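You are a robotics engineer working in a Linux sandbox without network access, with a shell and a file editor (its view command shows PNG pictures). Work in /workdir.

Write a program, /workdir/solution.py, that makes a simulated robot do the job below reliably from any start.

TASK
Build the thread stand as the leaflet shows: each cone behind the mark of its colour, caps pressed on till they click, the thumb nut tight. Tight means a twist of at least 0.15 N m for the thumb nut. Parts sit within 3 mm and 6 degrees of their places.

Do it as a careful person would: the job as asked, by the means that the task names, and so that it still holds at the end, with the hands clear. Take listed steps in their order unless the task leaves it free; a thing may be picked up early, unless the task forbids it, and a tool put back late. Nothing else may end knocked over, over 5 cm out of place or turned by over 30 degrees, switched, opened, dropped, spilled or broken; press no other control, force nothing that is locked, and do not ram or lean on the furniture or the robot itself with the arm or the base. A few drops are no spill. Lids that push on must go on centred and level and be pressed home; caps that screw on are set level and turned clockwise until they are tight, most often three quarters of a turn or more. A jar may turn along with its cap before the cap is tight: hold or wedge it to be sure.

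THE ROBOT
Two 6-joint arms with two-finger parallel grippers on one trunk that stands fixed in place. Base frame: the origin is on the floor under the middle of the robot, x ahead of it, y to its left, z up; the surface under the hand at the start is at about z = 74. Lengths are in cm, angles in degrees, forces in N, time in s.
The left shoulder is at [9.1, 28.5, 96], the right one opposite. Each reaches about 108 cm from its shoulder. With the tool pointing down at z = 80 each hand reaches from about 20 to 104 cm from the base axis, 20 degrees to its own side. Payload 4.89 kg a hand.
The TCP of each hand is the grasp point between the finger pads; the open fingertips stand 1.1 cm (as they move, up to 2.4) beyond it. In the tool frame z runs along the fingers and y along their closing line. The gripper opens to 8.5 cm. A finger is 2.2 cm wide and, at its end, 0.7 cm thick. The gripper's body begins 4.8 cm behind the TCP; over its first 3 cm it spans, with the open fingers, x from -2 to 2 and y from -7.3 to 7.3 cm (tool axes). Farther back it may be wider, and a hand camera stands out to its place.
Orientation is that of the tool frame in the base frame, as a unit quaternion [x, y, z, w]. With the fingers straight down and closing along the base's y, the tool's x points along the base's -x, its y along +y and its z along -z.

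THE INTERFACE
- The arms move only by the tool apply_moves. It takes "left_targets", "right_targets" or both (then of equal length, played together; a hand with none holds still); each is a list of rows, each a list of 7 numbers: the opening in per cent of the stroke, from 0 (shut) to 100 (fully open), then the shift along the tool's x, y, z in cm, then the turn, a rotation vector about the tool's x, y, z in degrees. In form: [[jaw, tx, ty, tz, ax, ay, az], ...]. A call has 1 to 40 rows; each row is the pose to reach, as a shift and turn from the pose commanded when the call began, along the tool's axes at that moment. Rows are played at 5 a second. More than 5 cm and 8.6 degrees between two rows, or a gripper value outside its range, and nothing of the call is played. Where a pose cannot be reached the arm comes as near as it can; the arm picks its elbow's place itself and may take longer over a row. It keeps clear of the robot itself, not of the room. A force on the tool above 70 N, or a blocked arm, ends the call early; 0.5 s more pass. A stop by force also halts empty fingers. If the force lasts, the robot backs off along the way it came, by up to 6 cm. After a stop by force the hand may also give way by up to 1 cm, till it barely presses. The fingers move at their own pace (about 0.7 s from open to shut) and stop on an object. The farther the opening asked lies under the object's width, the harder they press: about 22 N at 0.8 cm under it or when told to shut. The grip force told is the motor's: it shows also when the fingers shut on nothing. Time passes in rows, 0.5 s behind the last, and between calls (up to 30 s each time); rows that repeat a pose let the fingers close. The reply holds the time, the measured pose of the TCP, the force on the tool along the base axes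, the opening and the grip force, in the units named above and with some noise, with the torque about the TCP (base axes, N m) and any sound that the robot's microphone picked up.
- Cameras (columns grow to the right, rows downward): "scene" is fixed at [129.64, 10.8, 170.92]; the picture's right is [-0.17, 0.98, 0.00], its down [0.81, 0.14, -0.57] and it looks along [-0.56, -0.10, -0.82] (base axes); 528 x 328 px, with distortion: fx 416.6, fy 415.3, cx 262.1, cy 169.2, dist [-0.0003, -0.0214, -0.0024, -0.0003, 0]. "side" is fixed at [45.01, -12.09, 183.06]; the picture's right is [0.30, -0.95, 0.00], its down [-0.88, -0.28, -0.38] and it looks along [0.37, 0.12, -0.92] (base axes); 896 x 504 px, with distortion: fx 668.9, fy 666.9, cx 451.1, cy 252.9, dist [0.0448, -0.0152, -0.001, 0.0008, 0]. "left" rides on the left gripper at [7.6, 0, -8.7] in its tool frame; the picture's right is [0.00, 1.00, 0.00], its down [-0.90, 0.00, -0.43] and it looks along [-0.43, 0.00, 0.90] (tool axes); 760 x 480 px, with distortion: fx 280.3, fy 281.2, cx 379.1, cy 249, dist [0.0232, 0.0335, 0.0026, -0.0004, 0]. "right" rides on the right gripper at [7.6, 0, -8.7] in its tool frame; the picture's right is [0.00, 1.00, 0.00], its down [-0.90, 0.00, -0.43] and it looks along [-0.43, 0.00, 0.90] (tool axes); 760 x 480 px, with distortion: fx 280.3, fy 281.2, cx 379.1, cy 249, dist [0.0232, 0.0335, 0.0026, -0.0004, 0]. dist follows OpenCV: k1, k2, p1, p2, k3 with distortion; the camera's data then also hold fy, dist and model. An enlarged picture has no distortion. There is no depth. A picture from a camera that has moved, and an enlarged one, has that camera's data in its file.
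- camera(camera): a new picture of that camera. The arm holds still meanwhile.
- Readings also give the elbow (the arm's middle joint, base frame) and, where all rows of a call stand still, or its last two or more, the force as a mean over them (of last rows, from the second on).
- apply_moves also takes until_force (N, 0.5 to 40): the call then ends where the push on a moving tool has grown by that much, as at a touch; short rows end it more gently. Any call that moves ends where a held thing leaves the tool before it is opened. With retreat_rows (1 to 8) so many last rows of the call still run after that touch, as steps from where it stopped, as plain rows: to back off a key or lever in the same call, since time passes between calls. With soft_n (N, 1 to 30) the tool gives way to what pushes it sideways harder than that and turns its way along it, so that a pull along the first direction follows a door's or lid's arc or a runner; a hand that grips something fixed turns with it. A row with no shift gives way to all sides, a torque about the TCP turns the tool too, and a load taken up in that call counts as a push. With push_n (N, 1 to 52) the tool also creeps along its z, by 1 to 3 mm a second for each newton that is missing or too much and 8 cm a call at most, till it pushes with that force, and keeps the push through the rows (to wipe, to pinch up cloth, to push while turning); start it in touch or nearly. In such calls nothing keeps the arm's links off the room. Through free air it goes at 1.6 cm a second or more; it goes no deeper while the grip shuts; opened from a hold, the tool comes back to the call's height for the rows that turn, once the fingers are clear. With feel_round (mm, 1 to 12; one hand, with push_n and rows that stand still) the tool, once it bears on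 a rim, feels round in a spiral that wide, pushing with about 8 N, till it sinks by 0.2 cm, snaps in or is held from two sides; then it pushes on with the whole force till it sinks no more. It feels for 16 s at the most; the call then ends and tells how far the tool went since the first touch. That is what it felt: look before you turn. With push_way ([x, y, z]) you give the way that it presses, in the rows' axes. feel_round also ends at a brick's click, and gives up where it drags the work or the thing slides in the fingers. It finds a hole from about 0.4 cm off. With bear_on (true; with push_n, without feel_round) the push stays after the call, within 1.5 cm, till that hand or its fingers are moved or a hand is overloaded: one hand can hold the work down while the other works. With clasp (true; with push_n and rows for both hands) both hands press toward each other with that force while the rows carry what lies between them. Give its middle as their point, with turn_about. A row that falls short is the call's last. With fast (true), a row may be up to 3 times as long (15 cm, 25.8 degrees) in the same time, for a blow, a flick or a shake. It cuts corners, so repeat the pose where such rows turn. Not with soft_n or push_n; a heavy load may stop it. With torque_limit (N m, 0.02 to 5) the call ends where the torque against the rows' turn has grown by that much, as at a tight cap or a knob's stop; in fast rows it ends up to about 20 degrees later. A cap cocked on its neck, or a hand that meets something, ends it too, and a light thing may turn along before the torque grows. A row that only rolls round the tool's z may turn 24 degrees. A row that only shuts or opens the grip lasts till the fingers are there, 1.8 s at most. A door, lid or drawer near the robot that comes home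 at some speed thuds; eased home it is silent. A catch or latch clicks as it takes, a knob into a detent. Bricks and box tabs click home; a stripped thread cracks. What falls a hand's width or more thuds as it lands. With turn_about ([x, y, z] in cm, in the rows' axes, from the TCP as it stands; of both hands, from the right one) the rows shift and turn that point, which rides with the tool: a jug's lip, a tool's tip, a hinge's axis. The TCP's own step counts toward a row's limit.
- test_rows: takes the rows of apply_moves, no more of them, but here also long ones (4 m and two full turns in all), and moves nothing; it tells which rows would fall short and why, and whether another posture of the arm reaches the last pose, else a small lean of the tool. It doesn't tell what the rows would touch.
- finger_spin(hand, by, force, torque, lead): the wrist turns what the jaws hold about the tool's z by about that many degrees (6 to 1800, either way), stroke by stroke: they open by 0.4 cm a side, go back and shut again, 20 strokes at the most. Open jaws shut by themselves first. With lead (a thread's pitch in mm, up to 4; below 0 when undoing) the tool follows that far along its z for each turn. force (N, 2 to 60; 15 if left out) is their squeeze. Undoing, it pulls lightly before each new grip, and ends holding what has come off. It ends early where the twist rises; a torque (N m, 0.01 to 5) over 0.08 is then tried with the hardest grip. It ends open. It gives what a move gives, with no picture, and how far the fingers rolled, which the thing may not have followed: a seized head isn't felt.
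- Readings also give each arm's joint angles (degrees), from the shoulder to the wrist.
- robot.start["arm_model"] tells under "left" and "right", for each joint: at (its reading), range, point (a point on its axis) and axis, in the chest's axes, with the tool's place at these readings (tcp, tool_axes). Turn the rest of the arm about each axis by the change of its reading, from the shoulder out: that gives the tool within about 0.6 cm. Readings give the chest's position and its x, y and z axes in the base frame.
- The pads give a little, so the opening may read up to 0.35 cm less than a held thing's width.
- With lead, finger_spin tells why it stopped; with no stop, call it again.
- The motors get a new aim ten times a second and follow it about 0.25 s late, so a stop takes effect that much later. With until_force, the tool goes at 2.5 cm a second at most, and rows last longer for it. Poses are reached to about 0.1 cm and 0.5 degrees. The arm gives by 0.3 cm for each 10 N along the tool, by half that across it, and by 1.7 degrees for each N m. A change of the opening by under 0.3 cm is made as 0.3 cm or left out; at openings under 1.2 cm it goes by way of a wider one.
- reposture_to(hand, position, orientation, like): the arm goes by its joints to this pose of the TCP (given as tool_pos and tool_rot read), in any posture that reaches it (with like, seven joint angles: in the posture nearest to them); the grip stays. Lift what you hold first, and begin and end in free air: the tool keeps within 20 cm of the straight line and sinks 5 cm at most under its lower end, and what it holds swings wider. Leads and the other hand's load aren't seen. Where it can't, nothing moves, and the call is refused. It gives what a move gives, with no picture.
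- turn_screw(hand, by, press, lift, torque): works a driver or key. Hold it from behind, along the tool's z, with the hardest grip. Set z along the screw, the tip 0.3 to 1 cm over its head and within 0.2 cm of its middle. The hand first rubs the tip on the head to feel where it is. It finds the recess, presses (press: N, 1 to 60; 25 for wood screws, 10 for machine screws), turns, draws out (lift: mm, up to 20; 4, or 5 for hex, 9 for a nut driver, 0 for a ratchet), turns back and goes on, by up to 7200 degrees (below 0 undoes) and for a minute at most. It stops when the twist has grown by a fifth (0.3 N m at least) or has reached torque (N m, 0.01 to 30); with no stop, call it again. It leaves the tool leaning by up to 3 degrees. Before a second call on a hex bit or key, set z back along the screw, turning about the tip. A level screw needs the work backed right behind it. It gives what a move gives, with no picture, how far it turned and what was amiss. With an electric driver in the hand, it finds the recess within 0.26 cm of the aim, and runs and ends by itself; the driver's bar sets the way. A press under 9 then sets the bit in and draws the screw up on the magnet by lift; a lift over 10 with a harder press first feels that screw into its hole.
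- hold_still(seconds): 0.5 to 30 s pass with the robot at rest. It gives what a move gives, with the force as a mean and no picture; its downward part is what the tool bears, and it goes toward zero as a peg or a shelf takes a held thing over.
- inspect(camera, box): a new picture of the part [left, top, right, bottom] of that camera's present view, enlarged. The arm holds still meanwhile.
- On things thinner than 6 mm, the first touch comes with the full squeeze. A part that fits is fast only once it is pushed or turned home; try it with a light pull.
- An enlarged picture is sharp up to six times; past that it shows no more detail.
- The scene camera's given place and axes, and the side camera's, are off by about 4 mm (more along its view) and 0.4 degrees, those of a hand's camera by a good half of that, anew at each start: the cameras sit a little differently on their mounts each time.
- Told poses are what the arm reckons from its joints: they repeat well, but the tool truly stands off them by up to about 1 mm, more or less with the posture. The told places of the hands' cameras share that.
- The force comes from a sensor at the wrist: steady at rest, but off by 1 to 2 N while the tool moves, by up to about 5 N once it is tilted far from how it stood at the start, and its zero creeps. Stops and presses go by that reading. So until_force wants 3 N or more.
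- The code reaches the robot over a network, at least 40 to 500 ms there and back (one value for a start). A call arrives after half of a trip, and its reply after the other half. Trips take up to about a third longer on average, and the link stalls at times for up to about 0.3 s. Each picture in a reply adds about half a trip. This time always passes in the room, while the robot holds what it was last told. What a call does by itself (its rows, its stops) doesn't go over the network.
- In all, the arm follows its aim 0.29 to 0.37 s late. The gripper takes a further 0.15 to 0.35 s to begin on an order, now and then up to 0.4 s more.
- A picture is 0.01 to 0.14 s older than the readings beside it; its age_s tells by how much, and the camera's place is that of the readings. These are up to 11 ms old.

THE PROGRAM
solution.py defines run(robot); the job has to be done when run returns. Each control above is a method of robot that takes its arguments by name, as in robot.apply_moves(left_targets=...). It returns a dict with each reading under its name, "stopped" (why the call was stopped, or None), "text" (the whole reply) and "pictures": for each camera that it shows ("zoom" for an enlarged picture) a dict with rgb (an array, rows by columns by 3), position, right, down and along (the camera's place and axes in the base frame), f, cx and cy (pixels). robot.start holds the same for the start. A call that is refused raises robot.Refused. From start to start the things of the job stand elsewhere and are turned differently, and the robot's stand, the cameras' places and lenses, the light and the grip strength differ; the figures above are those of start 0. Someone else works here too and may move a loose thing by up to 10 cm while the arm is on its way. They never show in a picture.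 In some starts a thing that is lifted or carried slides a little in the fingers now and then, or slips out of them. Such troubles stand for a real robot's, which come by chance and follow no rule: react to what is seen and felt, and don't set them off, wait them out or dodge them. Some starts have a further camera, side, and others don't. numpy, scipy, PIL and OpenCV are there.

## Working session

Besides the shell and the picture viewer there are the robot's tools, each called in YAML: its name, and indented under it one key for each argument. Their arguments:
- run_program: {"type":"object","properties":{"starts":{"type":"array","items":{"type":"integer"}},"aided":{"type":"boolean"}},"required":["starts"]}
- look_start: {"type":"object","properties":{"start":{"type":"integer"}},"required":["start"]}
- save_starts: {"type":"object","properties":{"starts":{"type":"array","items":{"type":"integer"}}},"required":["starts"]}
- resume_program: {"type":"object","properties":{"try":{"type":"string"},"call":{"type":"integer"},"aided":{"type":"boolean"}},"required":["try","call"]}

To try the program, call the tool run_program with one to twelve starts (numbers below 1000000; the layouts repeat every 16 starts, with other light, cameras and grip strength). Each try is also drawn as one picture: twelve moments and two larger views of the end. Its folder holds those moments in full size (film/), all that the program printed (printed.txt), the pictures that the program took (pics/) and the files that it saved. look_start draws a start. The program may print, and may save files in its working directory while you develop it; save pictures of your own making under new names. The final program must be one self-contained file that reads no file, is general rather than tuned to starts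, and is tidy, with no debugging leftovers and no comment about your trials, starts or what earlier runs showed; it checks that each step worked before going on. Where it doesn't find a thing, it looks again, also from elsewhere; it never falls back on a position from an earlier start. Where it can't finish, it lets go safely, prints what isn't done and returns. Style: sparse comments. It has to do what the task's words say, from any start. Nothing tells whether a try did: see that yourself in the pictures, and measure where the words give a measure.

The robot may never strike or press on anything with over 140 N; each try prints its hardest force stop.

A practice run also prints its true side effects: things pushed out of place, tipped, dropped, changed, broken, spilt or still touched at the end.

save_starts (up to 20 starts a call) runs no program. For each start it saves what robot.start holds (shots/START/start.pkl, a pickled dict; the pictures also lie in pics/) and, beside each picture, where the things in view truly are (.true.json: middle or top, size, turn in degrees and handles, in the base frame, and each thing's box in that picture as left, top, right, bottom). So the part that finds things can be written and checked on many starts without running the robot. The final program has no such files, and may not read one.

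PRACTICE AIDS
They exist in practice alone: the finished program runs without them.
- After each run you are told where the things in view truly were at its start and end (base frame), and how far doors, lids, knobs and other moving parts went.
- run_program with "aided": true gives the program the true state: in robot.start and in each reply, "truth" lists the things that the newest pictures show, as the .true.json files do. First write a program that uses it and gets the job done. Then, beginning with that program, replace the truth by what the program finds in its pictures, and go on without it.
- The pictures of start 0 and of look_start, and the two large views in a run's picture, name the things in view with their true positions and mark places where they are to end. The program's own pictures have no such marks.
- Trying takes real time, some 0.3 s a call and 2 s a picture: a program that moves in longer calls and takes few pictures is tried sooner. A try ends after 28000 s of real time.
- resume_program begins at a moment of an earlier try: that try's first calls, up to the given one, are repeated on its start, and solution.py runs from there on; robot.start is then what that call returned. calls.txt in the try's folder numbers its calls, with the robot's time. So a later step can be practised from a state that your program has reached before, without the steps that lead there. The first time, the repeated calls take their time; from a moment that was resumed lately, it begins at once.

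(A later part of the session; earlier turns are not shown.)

run_program:
  starts: [217,218,219]
  aided: true

```text
start 217: the program ran to its end; ended at 348 s after 142 calls; force stops 0; side effects: none; picture: runs/029_start217/film.png
truly, at the start (base frame, cm): thread stand base middle [89.0, -6.0, 79.1], turned -90.0 degrees; cone cup middle [68.8, 16.2, 75.1], turned -89.0 degrees; cone holder middle [68.7, 24.1, 75.9], turned -89.0 degrees; yellow overlocker cone middle [88.7, -30.5, 77.9], turned -89.0 degrees; cone cup middle [78.3, 24.3, 75.1], turned -89.0 degrees; cone holder middle [78.4, 16.4, 75.9], turned -89.0 degrees; red overlocker cone middle [88.0, 16.5, 77.9], turned -89.0 degrees; cone cup middle [69.5, -30.9, 75.1], turned -89.0 degrees; cone holder middle [79.1, -30.7, 75.9], turned -89.0 degrees; green overlocker cone middle [89.0, -46.3, 77.9], turned -89.0 degrees; cone cup middle [79.2, -38.6, 75.1], turned -89.0 degrees; cone holder middle [69.6, -38.8, 75.9], turned -89.0 degrees; blue overlocker cone middle [87.8, 32.3, 77.9], turned -89.0 degrees; square mast middle [66.0, -7.9, 75.0], turned 43.0 degrees; thread guide middle [71.7, -7.5, 75.1], turned 95.0 degrees; cone cap middle [78.2, 32.2, 75.4], turned -89.0 degrees
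truly, at the end (base frame, cm): thread stand base middle [89.0, -6.0, 79.1], turned -90.0 degrees; cone cup middle [68.8, 16.2, 75.1], turned -89.0 degrees; cone holder middle [68.7, 24.1, 75.9], turned -89.0 degrees; yellow overlocker cone middle [88.7, -30.5, 77.9], turned 30.0 degrees; cone cup middle [78.3, 24.3, 75.1], turned 0.0 degrees; cone holder middle [78.4, 16.4, 75.9], turned -89.0 degrees; red overlocker cone middle [88.0, 16.5, 77.9], turned -89.0 degrees; cone cup middle [69.3, -30.9, 75.1], turned -90.0 degrees; cone holder middle [79.1, -30.7, 75.9], turned -89.0 degrees; green overlocker cone middle [89.0, -46.3, 77.9], turned -89.0 degrees; cone cup middle [79.2, -38.6, 75.1], turned -89.0 degrees; cone holder middle [69.8, -30.8, 76.1], turned -69.0 degrees; blue overlocker cone middle [87.8, 32.3, 77.9], turned -89.0 degrees; square mast middle [66.0, -7.9, 75.0], turned 38.0 degrees; thread guide middle [71.7, -7.5, 75.1], turned 95.0 degrees; cone cap middle [78.2, 32.2, 75.4], turned -89.0 degrees
Traceback (most recent call last):
  File "solution.py", line 1706, in run
    try: f(robot)
         ~^^^^^^^
  File "solution.py", line 1742, in run
    job.let_go(); job.locate_stand()
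                  ~~~~~~~~~~~~~~~~^^
  File "solution.py", line 1004, in locate_stand
    raise GiveUp("the stand with its four marks was not found")
<run_path>.GiveUp: the stand with its four marks was not found

start 218: the program ran to its end; ended at 979 s after 360 calls; force stops 0; side effects: none; picture: runs/029_start218/film.png
truly, at the start (base frame, cm): thread stand base middle [88.5, -1.4, 79.1], turned -87.0 degrees; cone cup middle [71.6, 22.3, 75.1], turned -84.0 degrees; cone holder middle [70.8, 30.2, 75.9], turned -84.0 degrees; yellow overlocker cone middle [89.2, -28.2, 77.9], turned -90.0 degrees; cone cup middle [80.3, 31.1, 75.1], turned -84.0 degrees; cone holder middle [81.1, 23.3, 75.9], turned -84.0 degrees; red overlocker cone middle [90.7, 24.2, 77.9], turned -84.0 degrees; cone cup middle [70.0, -28.1, 75.1], turned -90.0 degrees; cone holder middle [79.6, -28.1, 75.9], turned -90.0 degrees; green overlocker cone middle [89.1, -44.0, 77.9], turned -90.0 degrees; cone cup middle [79.6, -36.0, 75.1], turned -90.0 degrees; cone holder middle [70.0, -36.0, 75.9], turned -90.0 degrees; blue overlocker cone middle [89.1, 40.0, 77.9], turned -84.0 degrees; square mast middle [66.6, -3.8, 75.0], turned 37.0 degrees; thread guide middle [72.2, -4.1, 75.1], turned 88.0 degrees; cone cap middle [79.5, 39.0, 75.4], turned -84.0 degrees
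truly, at the end (base frame, cm): thread stand base middle [88.5, -1.4, 79.1], turned -87.0 degrees; cone cup middle [71.6, 22.3, 75.1], turned -84.0 degrees; cone holder middle [70.8, 30.2, 75.9], turned -84.0 degrees; yellow overlocker cone middle [70.0, -36.0, 77.9], turned -97.0 degrees; cone cup middle [79.8, 33.5, 75.1], turned 106.0 degrees; cone holder middle [81.1, 23.3, 75.9], turned -84.0 degrees; red overlocker cone middle [90.7, 24.2, 77.9], turned -84.0 degrees; cone cup middle [70.0, -28.1, 75.1], turned -90.0 degrees; cone holder middle [72.2, -8.6, 75.7], turned -157.0 degrees; green overlocker cone middle [89.2, -44.0, 77.9], turned -124.0 degrees; cone cup middle [81.3, -19.6, 74.7], turned -76.0 degrees; cone holder middle [70.2, -6.1, 75.9], turned -30.0 degrees; blue overlocker cone middle [88.7, 41.1, 77.9], turned -165.0 degrees; square mast middle [68.1, -2.2, 75.0], turned 32.0 degrees; thread guide middle [73.0, -3.4, 75.1], turned 81.0 degrees; cone cap middle [79.5, 39.0, 75.4], turned -84.0 degrees
cup+ holder+ cone+ cap+ holder- cone+ cap+ cup+ nut+ cone+

start 219: the program ran to its end; ended at 952 s after 389 calls; force stops 0; side effects: cone nut is still touched; picture: runs/029_start219/film.png
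truly, at the start (base frame, cm): thread stand base middle [88.8, -6.6, 79.1], turned -90.0 degrees; cone cup middle [69.2, 19.3, 75.1], turned -89.0 degrees; cone holder middle [69.1, 27.2, 75.9], turned -89.0 degrees; yellow overlocker cone middle [87.4, -31.2, 77.9], turned -83.0 degrees; cone cup middle [78.7, 27.3, 75.1], turned -89.0 degrees; cone holder middle [78.8, 19.4, 75.9], turned -89.0 degrees; red overlocker cone middle [88.4, 19.6, 77.9], turned -89.0 degrees; cone cup middle [68.3, -33.5, 75.1], turned -83.0 degrees; cone holder middle [77.8, -32.3, 75.9], turned -83.0 degrees; green overlocker cone middle [89.2, -46.9, 77.9], turned -83.0 degrees; cone cup middle [78.8, -40.2, 75.1], turned -83.0 degrees; cone holder middle [69.2, -41.3, 75.9], turned -83.0 degrees; blue overlocker cone middle [88.2, 35.4, 77.9], turned -89.0 degrees; square mast middle [66.6, -3.6, 75.0], turned 40.0 degrees; thread guide middle [72.3, -3.6, 75.1], turned 92.0 degrees; cone cap middle [78.6, 35.2, 75.4], turned -89.0 degrees
truly, at the end (base frame, cm): thread stand base middle [88.8, -6.6, 79.1], turned -90.0 degrees; cone cup middle [69.2, 19.3, 75.1], turned -89.0 degrees; cone holder middle [69.1, 27.3, 75.9], turned 157.0 degrees; yellow overlocker cone middle [80.4, 3.3, 76.2], turned 10.0 degrees; cone cup middle [77.9, 27.1, 75.1], turned -113.0 degrees; cone holder middle [79.3, 17.5, 75.9], turned -129.0 degrees; red overlocker cone middle [88.5, 19.6, 77.9], turned -89.0 degrees; cone cup middle [80.3, -24.4, 74.7], turned -67.0 degrees; cone holder middle [77.6, -32.4, 75.9], turned -83.0 degrees; green overlocker cone middle [89.3, -46.9, 77.9], turned 46.0 degrees; cone cup middle [81.6, -30.4, 75.1], turned -70.0 degrees; cone holder middle [69.2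, -41.3, 75.9], turned -83.0 degrees; blue overlocker cone middle [69.1, 27.4, 77.9], turned 143.0 degrees; square mast middle [65.5, -3.3, 75.0], turned 33.0 degrees; thread guide middle [71.9, -3.6, 75.1], turned 92.0 degrees; cone cap middle [78.8, 27.6, 75.8], turned -87.0 degrees
Traceback (most recent call last):
  File "solution.py", line 1706, in run
    try: f(robot)
         ~^^^^^^^
  File "solution.py", line 1749, in run
    job.let_go(); print(*res)
    ~~~~~~~~~~^^
  File "solution.py", line 1587, in let_go
    self.put_back(arm)
    ~~~~~~~~~~~~~^^^^^
  File "solution.py", line 1580, in put_back
    arm.move(*(arm.route[:0:-1] or [(at(pos, arm.pos[2]), axes)]), pace=3.0)
    ~~~~~~~~^^^^^^^^^^^^^^^^^^^^^^^^^^^^^^^^^^^^^^^^^^^^^^^^^^^^^^^^^^^^^^^^
  File "solution.py", line 773, in move
    raise Setback(f"the {self.side} arm did not get to its place")
<run_path>.Setback: the left arm did not get to its place
```

```bash
cd /workdir; for s in 217 218 219; do echo == $s; grep "^SAB\|^SETB\|^FAIL\|^RETR\|^near\|^regrasp\|^hover\|hardest" runs/029_start$s/log.txt | sed 's/  */ /g; s/np.float64//g' | cut -c1-100 | grep -v "held thing left\|^near [a-z]* 0.[012]" > /tmp/l$s.txt; wc -l < /tmp/l$s.txt; done; cat /tmp/l217.txt; echo; grep -B8 -A3 FAIL /tmp/l218.txt; echo; cat /tmp/l219.txt
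```

```text
== 217
15
== 218
56
== 219
52
SABOTAGE cup None [83.27 5.72 86.61]
near cup 0.84 [81.03 11.48 75.66] [ 0. -0.29 0.96] 74.15
regrasp left 320 20 [-87. 3.] [78.31 24.37 74.37] [15. 20.]
hover 0.90 [-0.02 -0.02 -0.04] [ 0.01 -0.28 0.96] 74.29
near cup 0.89 [78.4 24.41 74.92] [-0. -0. 1.] 74.20
RETRIEVED cup [78.37 24.42 74.4 ] [('cone cup', 0)]
SABOTAGE holder None [ 80.73 -24.93 86.64]
FAILED no holder could be found and stood up
SABOTAGE cone yellow [80.71 5.18 86.52]
near cone 0.63 [ 79.71 -14.24 76.85] [-0.5 -0.85 0.17] 73.90
regrasp right 0 40 [-120. -40.] [ 88.68 -30.57 74.4 ] [60. 40.]
hover 0.64 [ 0.3 0.13 -0.3 ] [-0.5 -0.85 0.16] 74.02
near cone 0.58 [ 88.95 -30.47 77.89] [-0.05 -0.02 1. ] 74.28
RETRIEVED cone [ 89.11 -30.41 74.4 ] [('yellow overlocker cone', 0)]
SABOTAGE cap None [83.15 -9.91 86.73]

regrasp right 0 60 [-64. -34.] [ 79.6 -35.99 74.34] [45. 60.]
hover 0.05 [-0.57 0.84 -0.46] [ 0.49 -0.86 -0.14] 73.84
near holder 0.86 [ 71.55 -10.37 76.31] [ 0.44 -0.9 -0.06] 74.90
regrasp right 180 -40 [116. 53.] [ 79.6 -35.99 74.34] [ 75. -40.]
hover 0.08 [ 0.17 -0.23 1.22] [ 0.41 -0.91 -0.11] 75.60
near holder 0.79 [ 71.54 -10.39 76.37] [ 0.44 -0.9 -0.06] 74.96
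regrasp right 20 80 [-65. -14.] [ 79.6 -35.99 74.34] [60. 70.]
hover 0.05 [-0.1 -0.15 0.09] [ 0.46 -0.88 -0.12] 74.47
FAILED no holder could be found and stood up
SABOTAGE cone blue [80.26 -3.48 86.49]
near cone 0.68 [82.57 6.72 77.48] [ 1. -0.01 -0.05] 75.29
regrasp left 0 90 [-1. -3.] [89.13 40.06 74.24] [-60. 70.]

SABOTAGE cup None [ 80.4 -20.39 86.58]
near cup 0.83 [ 81.69 -30.35 74.91] [-0. -0. 1.] 74.21
RETRIEVED cup [ 81.65 -30.35 74.4 ] [('cone cup', 0)]
SABOTAGE holder None [83.12 5.2 86.43]
FAILED no holder could be found and stood up
SABOTAGE cone green [ 83.01 -10.18 86.63]
near cone 0.70 [ 81.67 -15.58 77.19] [ 0.94 -0.04 0.34] 73.76
regrasp right 0 70 [-2. -0.] [ 89.25 -46.87 74.22] [60. 70.]
hover 0.43 [ 0.36 0.04 -0.1 ] [ 0.9 -0.03 0.44] 73.95
near cone 0.75 [ 89.36 -46.84 77.75] [ 0.01 -0.01 1. ] 74.22
RETRIEVED cone [ 89.27 -46.81 74.4 ] [('green overlocker cone', 0)]
SABOTAGE cap None [80.06 18.2 86.63]
near cap 0.64 [76.15 3.34 75.23] [-0.01 -0.74 -0.68] 73.96
regrasp right 10 90 [-91. -43.] [ 78.8 -40.15 74.35] [60. 70.]
hover 0.07 [ 0.19 0.76 -0.25] [-0.07 -0.72 -0.69] 74.05
FAILED no cap could be found and stood up
SABOTAGE holder None [80.51 7.57 86.64]
near holder 0.57 [81.04 5.86 75.76] [-0.96 0.16 -0.21] 74.30
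regrasp left 0 70 [171. -32.] [69.17 27.23 74.37] [-75. 70.]
hover 0.59 [-0.05 -0.07 -0.38] [-0.98 0.17 -0.08] 74.00
near holder 0.80 [79.3 17.68 75.78] [-0.02 0. 1. ] 74.26
RETRIEVED holder [79.31 17.68 74.4 ] [('cone holder', 0)]
SABOTAGE cone blue [80.58 -2.31 86.73]
near cone 0.67 [79.55 13.23 76.52] [-0.92 0.36 0.13] 73.70
regrasp left 340 80 [156. -2.] [69.17 27.23 74.37] [-75. 80.]
hover 0.69 [ 0.18 -0.1 -0.61] [-0.92 0.37 0.14] 73.68
near cone 0.74 [69.23 27.47 77.87] [ 0.01 -0.02 1. ] 74.32
RETRIEVED cone [69.21 27.52 74.4 ] [('cone holder', 0), ('blue overlocker cone', 0)]
SABOTAGE cap None [80.51 7.57 86.48]
near cap 0.63 [82.49 16.5 75.87] [-0.01 0.31 0.95] 74.42
regrasp left 60 -10 [149. -20.] [88.37 27.55 74.4 ] [105. -10.]
hover 0.41 [-0.19 0.07 0.3 ] [-0.09 0.38 0.92] 74.49
near cap 0.69 [88.36 27.59 75.89] [0.03 0. 1. ] 74.85
RETRIEVED cap [88.56 27.55 74.4 ] []
SABOTAGE cup None [ 83.15 -18.02 86.5 ]
near cup 0.91 [ 80.42 -24.29 74.5 ] [-0. -0. 1.] 73.78
RETRIEVED cup [ 80.23 -24.33 74.4 ] [('cone cup', 0)]
SABOTAGE nut None [73.17 24.92 86.57]
near nut 0.61 [75.04 29.51 74.96] [ 0. -0.07 -1. ] 74.06
regrasp left 180 150 [ 90. -34.] [69.05 35.13 74.34] [-165. 55.]
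hover 0.45 [-0.03 -0.22 -0.11] [ 0.01 -0.01 -1. ] 74.26
near nut 0.60 [75.15 29.38 74.88] [ 0.01 -0.07 -1. ] 73.97
regrasp left 230 140 [ 40. -42.] [69.05 35.13 74.34] [180. 45.]
hover 0.51 [-0.18 -0.15 -0.05] [ 0. -0. -1.] 74.34
near nut 0.51 [74.73 29.37 75.05] [ 0.33 -0.13 -0.94] 73.81
regrasp left 160 -130 [157. 29.] [69.05 35.13 74.34] [ 30. -35.]
hover 0.70 [-0.14 0.01 -0.28] [-0.01 -0. -1. ] 74.45
FAILED the left arm did not get to its place
FAILED the left arm did not get to its place
SABOTAGE cone yellow [83.01 4.56 86.6 ]
FAILED the left arm did not get to its place
FAILED the left arm did not get to its place
```

```bash
cd /workdir && ls && wc -l src/*.py && cat build.sh
```

```text
__pycache__
build.sh
ck.sh
ck_tail.py
cs2.py
ctx.sh
dev.py
drops.pkl
drops.py
drops2.py
dv.py
dv2.py
e1.py
e2.py
e3.py
e4.py
e5.py
e6.py
e7.py
e8.py
ed.py
full.py
geo0.py
held016.pkl
hv.py
kin0.py
lg.sh
log_tail.py
mont.py
o.png
p1.py
p2.py
p3.py
p4.py
pics
res.py
res2.py
rp.py
rp2.py
runs
sab.py
sab2.py
sab3.py
sh.py
shots
sk.py
solution.py
src
src_bak1
src_bak2
src_bak3
src_bak4
st.py
start0
t1.py
t2.py
t20.py
t21.py
t22.py
t23.py
t24.py
t25.py
t26.py
t27.py
t28.py
t3.py
t4.py
t5.py
t6.py
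t7.py
tc.py
tm.py
tt.pkl
tt.py
v
x1.py
x2.py
x3.py
x4.py
x5.py
x6.py
x7.py
x8.py
x9.py
xlib.py
   45 src/00_head.py
  200 src/10_core.py
  142 src/20_parts.py
   53 src/25_tumbled.py
  143 src/30_fixtures.py
  263 src/40_arm.py
  523 src/50_job.py
  258 src/60_top.py
 1627 total
#!/bin/bash
# usage: build.sh [dev tail files]
cd /workdir; cat src/[0-9]*.py "$@" > solution.py; python3 -m py_compile solution.py
```

```bash
cd /workdir && cat src/00_head.py src/10_core.py src/20_parts.py
```

```text
"""Builds the overlocker thread stand: cups, holders, cones, caps, mast, thread guide, thumb nut.

The hands work leaning forward with their cameras on top: that reaches the stand, and the
camera then looks down the axis of the part in the fingers. Lengths in cm, angles in degrees.
"""
import functools
import itertools

import cv2
import numpy as np
from scipy.spatial.transform import Rotation

UP = np.array([0.0, 0.0, 1.0])
TABLE = 74.0
FLOOR = TABLE + 0.4
DECK = TABLE + 1.5
PIN_TOP = TABLE + 10.1
SOCKET_TOP = TABLE + 4.5
CLEAR = PIN_TOP + 2.5
PIN_PLACES = (11.7, 3.9, -3.9, -11.7)
SOCKET_BEHIND = 6.0
LANE = -6.6
STUD_TOP = DECK + 19.7
SEATS = {"cup": DECK, "holder": DECK + 0.4, "cone": DECK + 0.4, "cap": DECK + 7.4,
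         "mast": DECK, "guide": DECK + 17.0, "nut": DECK + 18.4}
BORE = 0.33
MARGINS = (0.1, -0.1)
TIGHT = 0.2
STROKE = 8.5
LEAN = 40.0
TINTS = {"cup": ((-0.04, 0.055), (-0.32, 0.1), (-0.15, 9)), "holder": ((-0.05, 0.045), (-0.27, 0.18), (-0.9, 0.3)),
         "cap": ((-0.07, 0.04), (-0.27, 0.2), (-9, -0.25)), "nut": ((0.09, 9), (-9, -0.22), (-9, 9)),
         "yellow": ((0.13, 9), (-9, -0.45), (-9, 9)), "red": ((-9, -0.2), (-9, -0.3), (-9, 9)),
         "green": ((0.26, 9), (-0.35, 0.3), (-9, 9)), "blue": ((-9, 0.0), (0.42, 9), (-9, 9))}
HUES = {"red": 355.0, "yellow": 48.0, "green": 132.0, "blue": 222.0}


class Setback(Exception):
    """A step went wrong in a way that another attempt may mend."""


class GiveUp(Exception):
    """The job cannot go on."""


def unit(v):
    return v / (np.linalg.norm(v, axis=-1, keepdims=True) + 1e-12)


def rotation(degrees):
    return Rotation.from_rotvec(degrees, degrees=True).as_matrix()


def yawed(degrees):
    return rotation([0.0, 0.0, degrees])


def wrap(degrees):
    return (degrees + 180.0) % 360.0 - 180.0


def at(xy, z):
    return np.array([xy[0], xy[1], z], float)


def apart(a, b):
    return float(np.hypot(a[0] - b[0], a[1] - b[1]))


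# ---------------------------------------------------------------- pictures

class View:
    """A picture with its camera; mount is the camera's measured offset from its told place."""

    def __init__(self, picture, mount=(0.0,) * 6):
        told = np.column_stack([picture["right"], picture["down"], picture["along"]])
        self.axes = told @ rotation(mount[3:])
        self.eye = np.array(picture["position"]) + told @ mount[:3]
        self.focal = np.array([picture["f"], picture.get("fy", picture["f"])])
        self.centre = np.array([picture["cx"], picture["cy"]])
        self.dist = picture.get("dist", np.zeros(5))
        self.rgb = cv2.GaussianBlur(np.float32(picture["rgb"]), (0, 0), 0.8)
        self.log = np.log(self.rgb + 20.0)
        self.gradients = {}

    def pixels(self, points):
        local = (np.asarray(points) - self.eye) @ self.axes
        x, y = np.moveaxis(local[..., :2] / np.maximum(local[..., 2:], 0.1), -1, 0)
        k1, k2, p1, p2 = self.dist[:4]
        r2 = np.minimum(x * x + y * y, 4.0)
        gain = 1 + k1 * r2 + k2 * r2 * r2
        u = x * gain + 2 * p1 * x * y + p2 * (r2 + 2 * x * x)
        v = y * gain + 2 * p2 * x * y + p1 * (r2 + 2 * y * y)
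        return np.stack([u, v], -1) * self.focal + self.centre

    def scale(self, point):
        """Pixels per cm at a point."""
        return self.focal[0] / max((point - self.eye) @ self.axes[:, 2], 1.0)

    def shows(self, points):
        uv = self.pixels(points)
        return np.all((uv > 2) & (uv < np.array(self.rgb.shape[1::-1]) - 3), -1)

    def covered(self, bodies):
        """The pixels that some convex bodies cover, each given by its corners."""
        image = np.zeros(self.rgb.shape[:2], np.uint8)
        for corners in bodies:
            cv2.fillConvexPoly(image, cv2.convexHull(np.int32(np.rint(self.pixels(corners)))), 1)
        return image > 0

    def sample(self, image, uv):
        return cv2.remap(image, np.float32(uv), None, cv2.INTER_LINEAR, borderMode=cv2.BORDER_REPLICATE)

    def slopes(self, blur):
        if blur not in self.gradients:
            smooth = cv2.GaussianBlur(self.log, (0, 0), blur)
            self.gradients[blur] = [cv2.Sobel(smooth, cv2.CV_32F, *order) / 8 for order in ((1, 0), (0, 1))]
        return self.gradients[blur]

    def colour(self, points):
        return np.median(self.sample(self.rgb, self.pixels(points)[None])[0], 0)


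def ring(radius, height=0.0, count=48, sign=0):
    """Outline rows: point, direction, and the sign of the step in brightness towards its left (0: any)."""
    a = np.arange(count) * 2 * np.pi / count
    zero = np.zeros(count)
    return np.column_stack([radius * np.cos(a), radius * np.sin(a), zero + height,
                            -np.sin(a), np.cos(a), zero, zero + sign])


def line(start, end, count=12, sign=0):
    start, end = np.array(start, float), np.array(end, float)
    points = start + np.outer((np.arange(count) + 0.5) / count, end - start)
    return np.column_stack([points, np.tile(unit(end - start), (count, 1)), np.full(count, sign)])


def square(half, height=0.0, count=10, sign=0):
    corners = [(half, -half, height), (half, half, height), (-half, half, height), (-half, -half, height)]
    return np.vstack([line(corners[k - 1], corners[k], count, sign) for k in range(4)])


def placed(outline, origin, axes=np.eye(3)):
    return np.column_stack([outline[:, :3] @ axes.T + origin, outline[:, 3:6] @ axes.T, outline[:, 6]])


def edge_profiles(view, outline, reach):
    """Strength of the picture's edges across each outline point, from -reach to reach pixels."""
    uv = view.pixels(outline[:, :3])
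    along = unit(view.pixels(outline[:, :3] + 0.01 * outline[:, 3:6]) - uv)
    normal = np.column_stack([along[:, 1], -along[:, 0]])
    steps = np.arange(-reach - 1, reach + 2)
    across = uv[:, None] + steps[None, :, None] * normal[:, None]
    values = sum(view.sample(view.log, across + k * along[:, None]) for k in (-1.5, 0, 1.5)) / 3
    change = (values[:, 2:] - values[:, :-2]) / 2
    sign = outline[:, 6:7]
    strength = np.where(sign == 0, np.sqrt(np.mean(change ** 2, 2)), np.maximum(sign * change.mean(2), 0))
    return strength * view.shows(outline[:, :3])[:, None], normal


def fit_outline(view, outline_of, start, spread, reaches=(8, 5, 3, 3)):
    """Fits the parameters of an outline to the picture's edges; also gives the share of it that was found."""
    start, spread = np.array(start, float), np.array(spread, float)
    x = start.copy()
    for reach in reaches:
        outline = outline_of(x)
        strength, normal = edge_profiles(view, outline, reach + 1)
        steps = np.arange(-reach, reach + 1)
        peak = 1 + np.argmax(strength[:, 1:-1] * np.exp(-0.5 * (steps / reach) ** 2), 1)
        before, top, after = (strength[np.arange(len(peak)), peak + k] for k in (-1, 0, 1))
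        offset = steps[peak - 1] + np.clip((after - before) / (2 * (2 * top - before - after) + 1e-9), -0.5, 0.5)
        trust = top ** 2 / (top ** 2 + 0.02 ** 2) * (top >= np.maximum(before, after))
        uv = view.pixels(outline[:, :3])
        slopes = np.column_stack([np.sum((view.pixels(outline_of(x + 0.01 * d)[:, :3]) - uv) * normal, 1) * 100
                                  for d in np.diag(spread)])
        step = np.zeros(len(x))
        for width in np.geomspace(reach, 0.3 + 0.15 * reach, 6):
            weight = trust / (1 + ((offset - slopes @ step) / width) ** 2) ** 2 / 4
            step = np.linalg.solve(slopes.T @ (weight[:, None] * slopes) + np.eye(len(x)),
                                   slopes.T @ (weight * offset) - (x - start) / spread)
        x += step * spread
    matched = np.sum((np.abs(offset - slopes @ step) < 1.5) & (trust > 0.2))
    return x, float(matched / max(np.sum(view.shows(outline[:, :3])), 0.5 * len(outline)))


def edge_scores(view, outline, origins, axes, blur=1.2):
    """For each of many poses, how well it lays the outline on the picture's edges."""
    turned = np.swapaxes(axes, -1, -2)
    points = origins[:, None] + outline[:, :3] @ turned
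    uv = view.pixels(points)
    along = unit(view.pixels(points + 0.01 * outline[:, 3:6] @ turned) - uv)
    right, down = (view.sample(slope, uv) for slope in view.slopes(blur))
    change = right * along[..., 1:] - down * along[..., :1]
    sign = outline[:, 6]
    strength = np.where(sign == 0, np.sqrt(np.mean(change ** 2, 2)), np.maximum(sign * change.mean(2), 0))
    return np.sum(strength / (strength + 0.05 / blur), 1)


def grid(*spans):
    """All combinations of values, each kind given as (half range, step)."""
    ticks = [np.arange(-round(half / step), round(half / step) + 1) * step for half, step in spans]
    return np.stack(np.meshgrid(*ticks, indexing="ij"), -1).reshape(-1, len(spans))


class Plan:
    """A picture's edges as seen from above, on level planes between two corners."""

    def __init__(self, view, low, high, pitch):
        self.view, self.pitch, self.fields = view, pitch, {}
        self.cells = np.stack(np.meshgrid(*[np.arange(low[k], high[k], pitch) for k in (0, 1)], indexing="ij"), -1)

    def field(self, height):
        """Cosine and sine of twice the edges' direction, weighted by their strength."""
        if height not in self.fields:
            points = np.dstack([self.cells, np.full(self.cells.shape[:2], height)])
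            flat = self.view.sample(self.view.log, self.view.pixels(points))
            flat = cv2.GaussianBlur(flat, (0, 0), 0.5)
            gx, gy = (cv2.Sobel(flat, cv2.CV_32F, *order) / 8 for order in ((0, 1), (1, 0)))
            xx, yy, xy = (gx * gx).mean(2), (gy * gy).mean(2), (gx * gy).mean(2)
            strength = np.sqrt(xx + yy) + 1e-6
            weight = np.float32(self.view.shows(points) / (strength * (strength + 0.02)))
            self.fields[height] = [cv2.GaussianBlur(part * weight, (0, 0), 0.6) for part in (yy - xx, -2 * xy)]
        return self.fields[height]

    def votes(self, outline, height):
        """For each cell, how well the outline about it lies on the edges, from -1 to 1."""
        index = np.rint(outline[:, :2] / self.pitch).astype(int)
        half = np.abs(index).max(0)
        angle = 2 * np.arctan2(outline[:, 4], outline[:, 3])
        total = 0.0
        for field, wave in zip(self.field(height), (np.cos, np.sin)):
            kernel = np.zeros(2 * half + 1, np.float32)
            np.add.at(kernel, tuple((index + half).T), wave(angle) / len(angle))
            total = total + cv2.filter2D(field, -1, kernel, borderType=cv2.BORDER_CONSTANT)
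        return total

    def search(self, outline, height, yaws):
        """The best vote for a flat outline, with its place and turn."""
        results = []
        for yaw in yaws:
            votes = self.votes(placed(outline, np.zeros(3), yawed(yaw)), height)
            results.append((votes.max(), self.cells.reshape(-1, 2)[votes.argmax()], yaw))
        return max(results, key=lambda result: result[0])


# ---------------------------------------------------------------- round parts

class Shape:
    """A turned part: its outer profile and further visible rings, as (radius, height), and how it is gripped."""

    def __init__(self, profile, rings, marks, underside, grip_height, width, opening, swivel=12.0):
        self.profile = np.array(profile)
        self.rings, self.marks, self.underside = rings, marks, [(radius, 0.0) for radius in underside]
        self.radius, self.height = self.profile.max(0)
        self.columns = profile[:1] + [((r0 + r1) / 2 + 0.1, h1) for (r0, _), (r1, h1) in zip(profile, profile[1:])]
        self.middle = UP * self.height / 2
        self.tipping = np.degrees(np.arctan2(self.profile[0, 0], self.height / 2))
        self.tilts = (0, 20, 40, 160, 180) + ((65, 80, 95, 113) if self.tipping < 70.0 else (140,))
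        self.pivot = UP * min(grip_height + 0.7, self.height)
        self.grip_height, self.width, self.opening, self.swivel = grip_height, width, opening, swivel

    def radius_at(self, height):
        return np.interp(height, self.profile[:, 1], self.profile[:, 0], left=0.0, right=0.0)

    def depth(self, axes):
        """How far the turned part reaches below its middle."""
        return np.max(self.profile[:, 0] * np.hypot(*axes[:2, 2]) - (self.profile[:, 1] - self.height / 2) * axes[2, 2])

    def outline(self, origin, axes, eye):
        """The edges that can be seen from an eye, in the part's own frame."""
        eye = (eye - origin) @ axes
        rings = self.rings + (self.underside if eye[2] < 0 else [])
        rows = [ring(radius, height, int(26 + 16 * radius)) for radius, height in rings]
        for (r0, h0), (r1, h1) in zip(self.profile, self.profile[1:]):
            cosine = (r0 + (r1 - r0) * (eye[2] - h0) / (h1 - h0)) / (np.hypot(*eye[:2]) + 1e-9)
            if h1 - h0 > 1.0 and abs(cosine) < 0.9:
                for a in np.arctan2(eye[1], eye[0]) + np.arccos(cosine) * np.array([1, -1]):
                    rows.append(line(*[(r * np.cos(a), r * np.sin(a), h) for r, h in ((r0, h0), (r1, h1))], int(4 * (h1 - h0))))
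        rows = np.vstack(rows)
        rays = rows[:, None, :3] + np.geomspace(0.15, 8.0, 16)[:, None] * unit(eye - rows[:, :3])[:, None]
        off_axis = np.hypot(rays[..., 0], rays[..., 1])
        hidden = np.any((off_axis > BORE) & (off_axis < self.radius_at(rays[..., 2]) - 0.005), 1)
        inside = (rows[:, 2] > 0) & (np.hypot(rows[:, 0], rows[:, 1]) < self.radius_at(rows[:, 2]) - 1.0)
        return rows[~hidden | inside]


SHAPES = {
    "cup": Shape([(2.87, 0.0), (2.87, 1.4)], [(2.87, 0.0), (2.87, 1.4), (2.58, 1.4), (BORE, 0.4)],
                 [(2.87, 1.4), (2.58, 1.4), (BORE, 0.4)], [], 0.25, 5.7, 6.9),
    "holder": Shape([(1.5, 0.0), (1.17, 3.0)], [(1.5, 0.0), (1.17, 3.0), (BORE, 3.0), (BORE, 0.0)],
                    [(1.5, 0.0), (1.17, 3.0), (BORE, 3.0)], [], 1.4, 2.6, 4.2),
    "cone": Shape([(2.38, 0.0), (1.97, 6.0), (1.07, 6.01), (1.07, 7.0)], [(2.38, 0.0), (1.97, 6.0), (1.07, 7.0), (0.73, 7.0)],
                  [(1.97, 6.0), (1.07, 7.0), (0.73, 7.0)], [1.75], 3.6, 4.2, 5.8),
    "cap": Shape([(1.6, 0.0), (1.6, 0.25), (0.9, 0.5), (0.9, 1.85), (0.8, 2.0)], [(1.6, 0.25), (0.82, 2.0)],
                 [(1.6, 0.25), (0.82, 2.0)], [1.6, BORE], 0.65, 1.8, 3.4),
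    "nut": Shape([(0.8, 0.0), (0.8, 0.49), (1.39, 0.5), (1.39, 1.6)],
                 [(0.8, 0.0), (1.39, 0.5), (1.39, 1.6), (BORE, 1.6)],
                 [(1.39, 1.6), (BORE, 1.6)], [BORE], 0.35, 2.8, 4.2, swivel=0.0),
}


class Part:
    def __init__(self, kind, origin, axes=np.eye(3), colour=None):
        self.kind, self.origin, self.axes, self.colour = kind, origin, axes, colour

    def middle(self):
        return self.origin + self.axes @ SHAPES[self.kind].middle

    def bottom(self):
        return self.middle()[2] - SHAPES[self.kind].depth(self.axes)

    def columns(self):
        """Upright columns (x, y, radius, top) that cover the part."""
        shape, axis = SHAPES[self.kind], self.axes[:, 2]
        return [(*(self.origin + height * axis)[:2], radius, self.origin[2] + height * axis[2] + radius * np.hypot(*axis[:2]))
                for radius, height in shape.columns]


def silhouette(view, part):
    rings = [placed(ring(*row), part.origin, part.axes)[:, :3] for row in SHAPES[part.kind].profile]
    return view.covered(np.vstack(pair) for pair in zip(rings, rings[1:]))


def collar_up(view, part):
    """Whether a nut stands upside down."""
    collar = placed(ring(0.8, 1.6), part.origin)
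    return part.kind == "nut" and np.median(edge_profiles(view, collar, 7)[0].max(1)) > 0.04


def hue_and_saturation(rgb):
    hue, saturation, _ = cv2.cvtColor(np.float32(rgb).reshape(1, 1, 3) / 255, cv2.COLOR_RGB2HSV)[0, 0]
    return hue, saturation


def colour_name(rgb):
    hue, saturation = hue_and_saturation(rgb)
    name = min(HUES, key=lambda name: abs(wrap(hue - HUES[name])))
    return name if saturation > 0.25 else None


def fit_part(view, kind, origin, spread=(0.3, 0.3, 0.1), reaches=(5, 3, 2)):
    outline = SHAPES[kind].outline(origin, np.eye(3), view.eye)
    return fit_outline(view, lambda x: placed(outline, x), origin, spread, reaches)


def looks_like(view, kind, origin):
    """Whether the colours at this place suit the kind of part."""
    def shade(radius, height):
        return view.colour(origin + ring(radius, height, 16)[:, :3])

    shape = SHAPES[kind]
    ground = shade(shape.radius + 0.6, 0.0).mean()
    if kind == "cone":
        return colour_name(shade(1.5, 6.0)) is not None and shade(0.9, 7.0).min() > shade(1.5, 6.0).min()
    height = 0.4 if kind == "cup" else shape.height
    face, middle = shade({"cup": 1.2, "cap": 0.55}.get(kind, 0.8), height), shade(0.1, height)
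    hole = middle.mean() < 0.88 * face.mean()
    hue, saturation = hue_and_saturation(face)
    if kind == "nut":
        return hole and saturation > 0.2 and 20 < hue < 75
    if kind == "cup":
        return hole and saturation < 0.3 and face.mean() > 0.8 * ground
    if kind == "holder":
        return hole and saturation < 0.25 and shade(1.35, 1.2).mean() < ground
    return not hole and shade(1.3, 0.35).mean() < 0.75 * ground


def find_parts(view, low, high):
    """The round parts that stand upright between two corners on the table."""
    plan = Plan(view, low, high, 0.1)
    candidates = []
    for kind, shape in SHAPES.items():
        votes = np.mean([plan.votes(ring(radius, count=180), FLOOR - 0.1 + height) for radius, height in shape.marks], 0)
        peaks = (votes == cv2.dilate(votes, np.ones((15, 15)))) & (votes > 0.42)
        for xy, vote in zip(plan.cells[peaks], votes[peaks]):
            origin, found = fit_part(view, kind, at(xy, FLOOR - 0.1))
            if vote + found > 1.0 and looks_like(view, kind, origin):
                candidates.append((vote + found + 0.1 * shape.height, kind, origin))
    parts, covered = [], np.zeros(view.rgb.shape[:2], np.float32)
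    for _, kind, origin in sorted(candidates, key=lambda c: -c[0]):
        if view.sample(covered, view.pixels([[origin + SHAPES[kind].middle]])).item() < 0.5:
            colour = colour_name(view.colour(origin + ring(1.5, 6.0)[:, :3])) if kind == "cone" else None
            parts.append(Part(kind, origin, colour=colour))
            covered[silhouette(view, parts[-1])] = 1.0
    return parts
```

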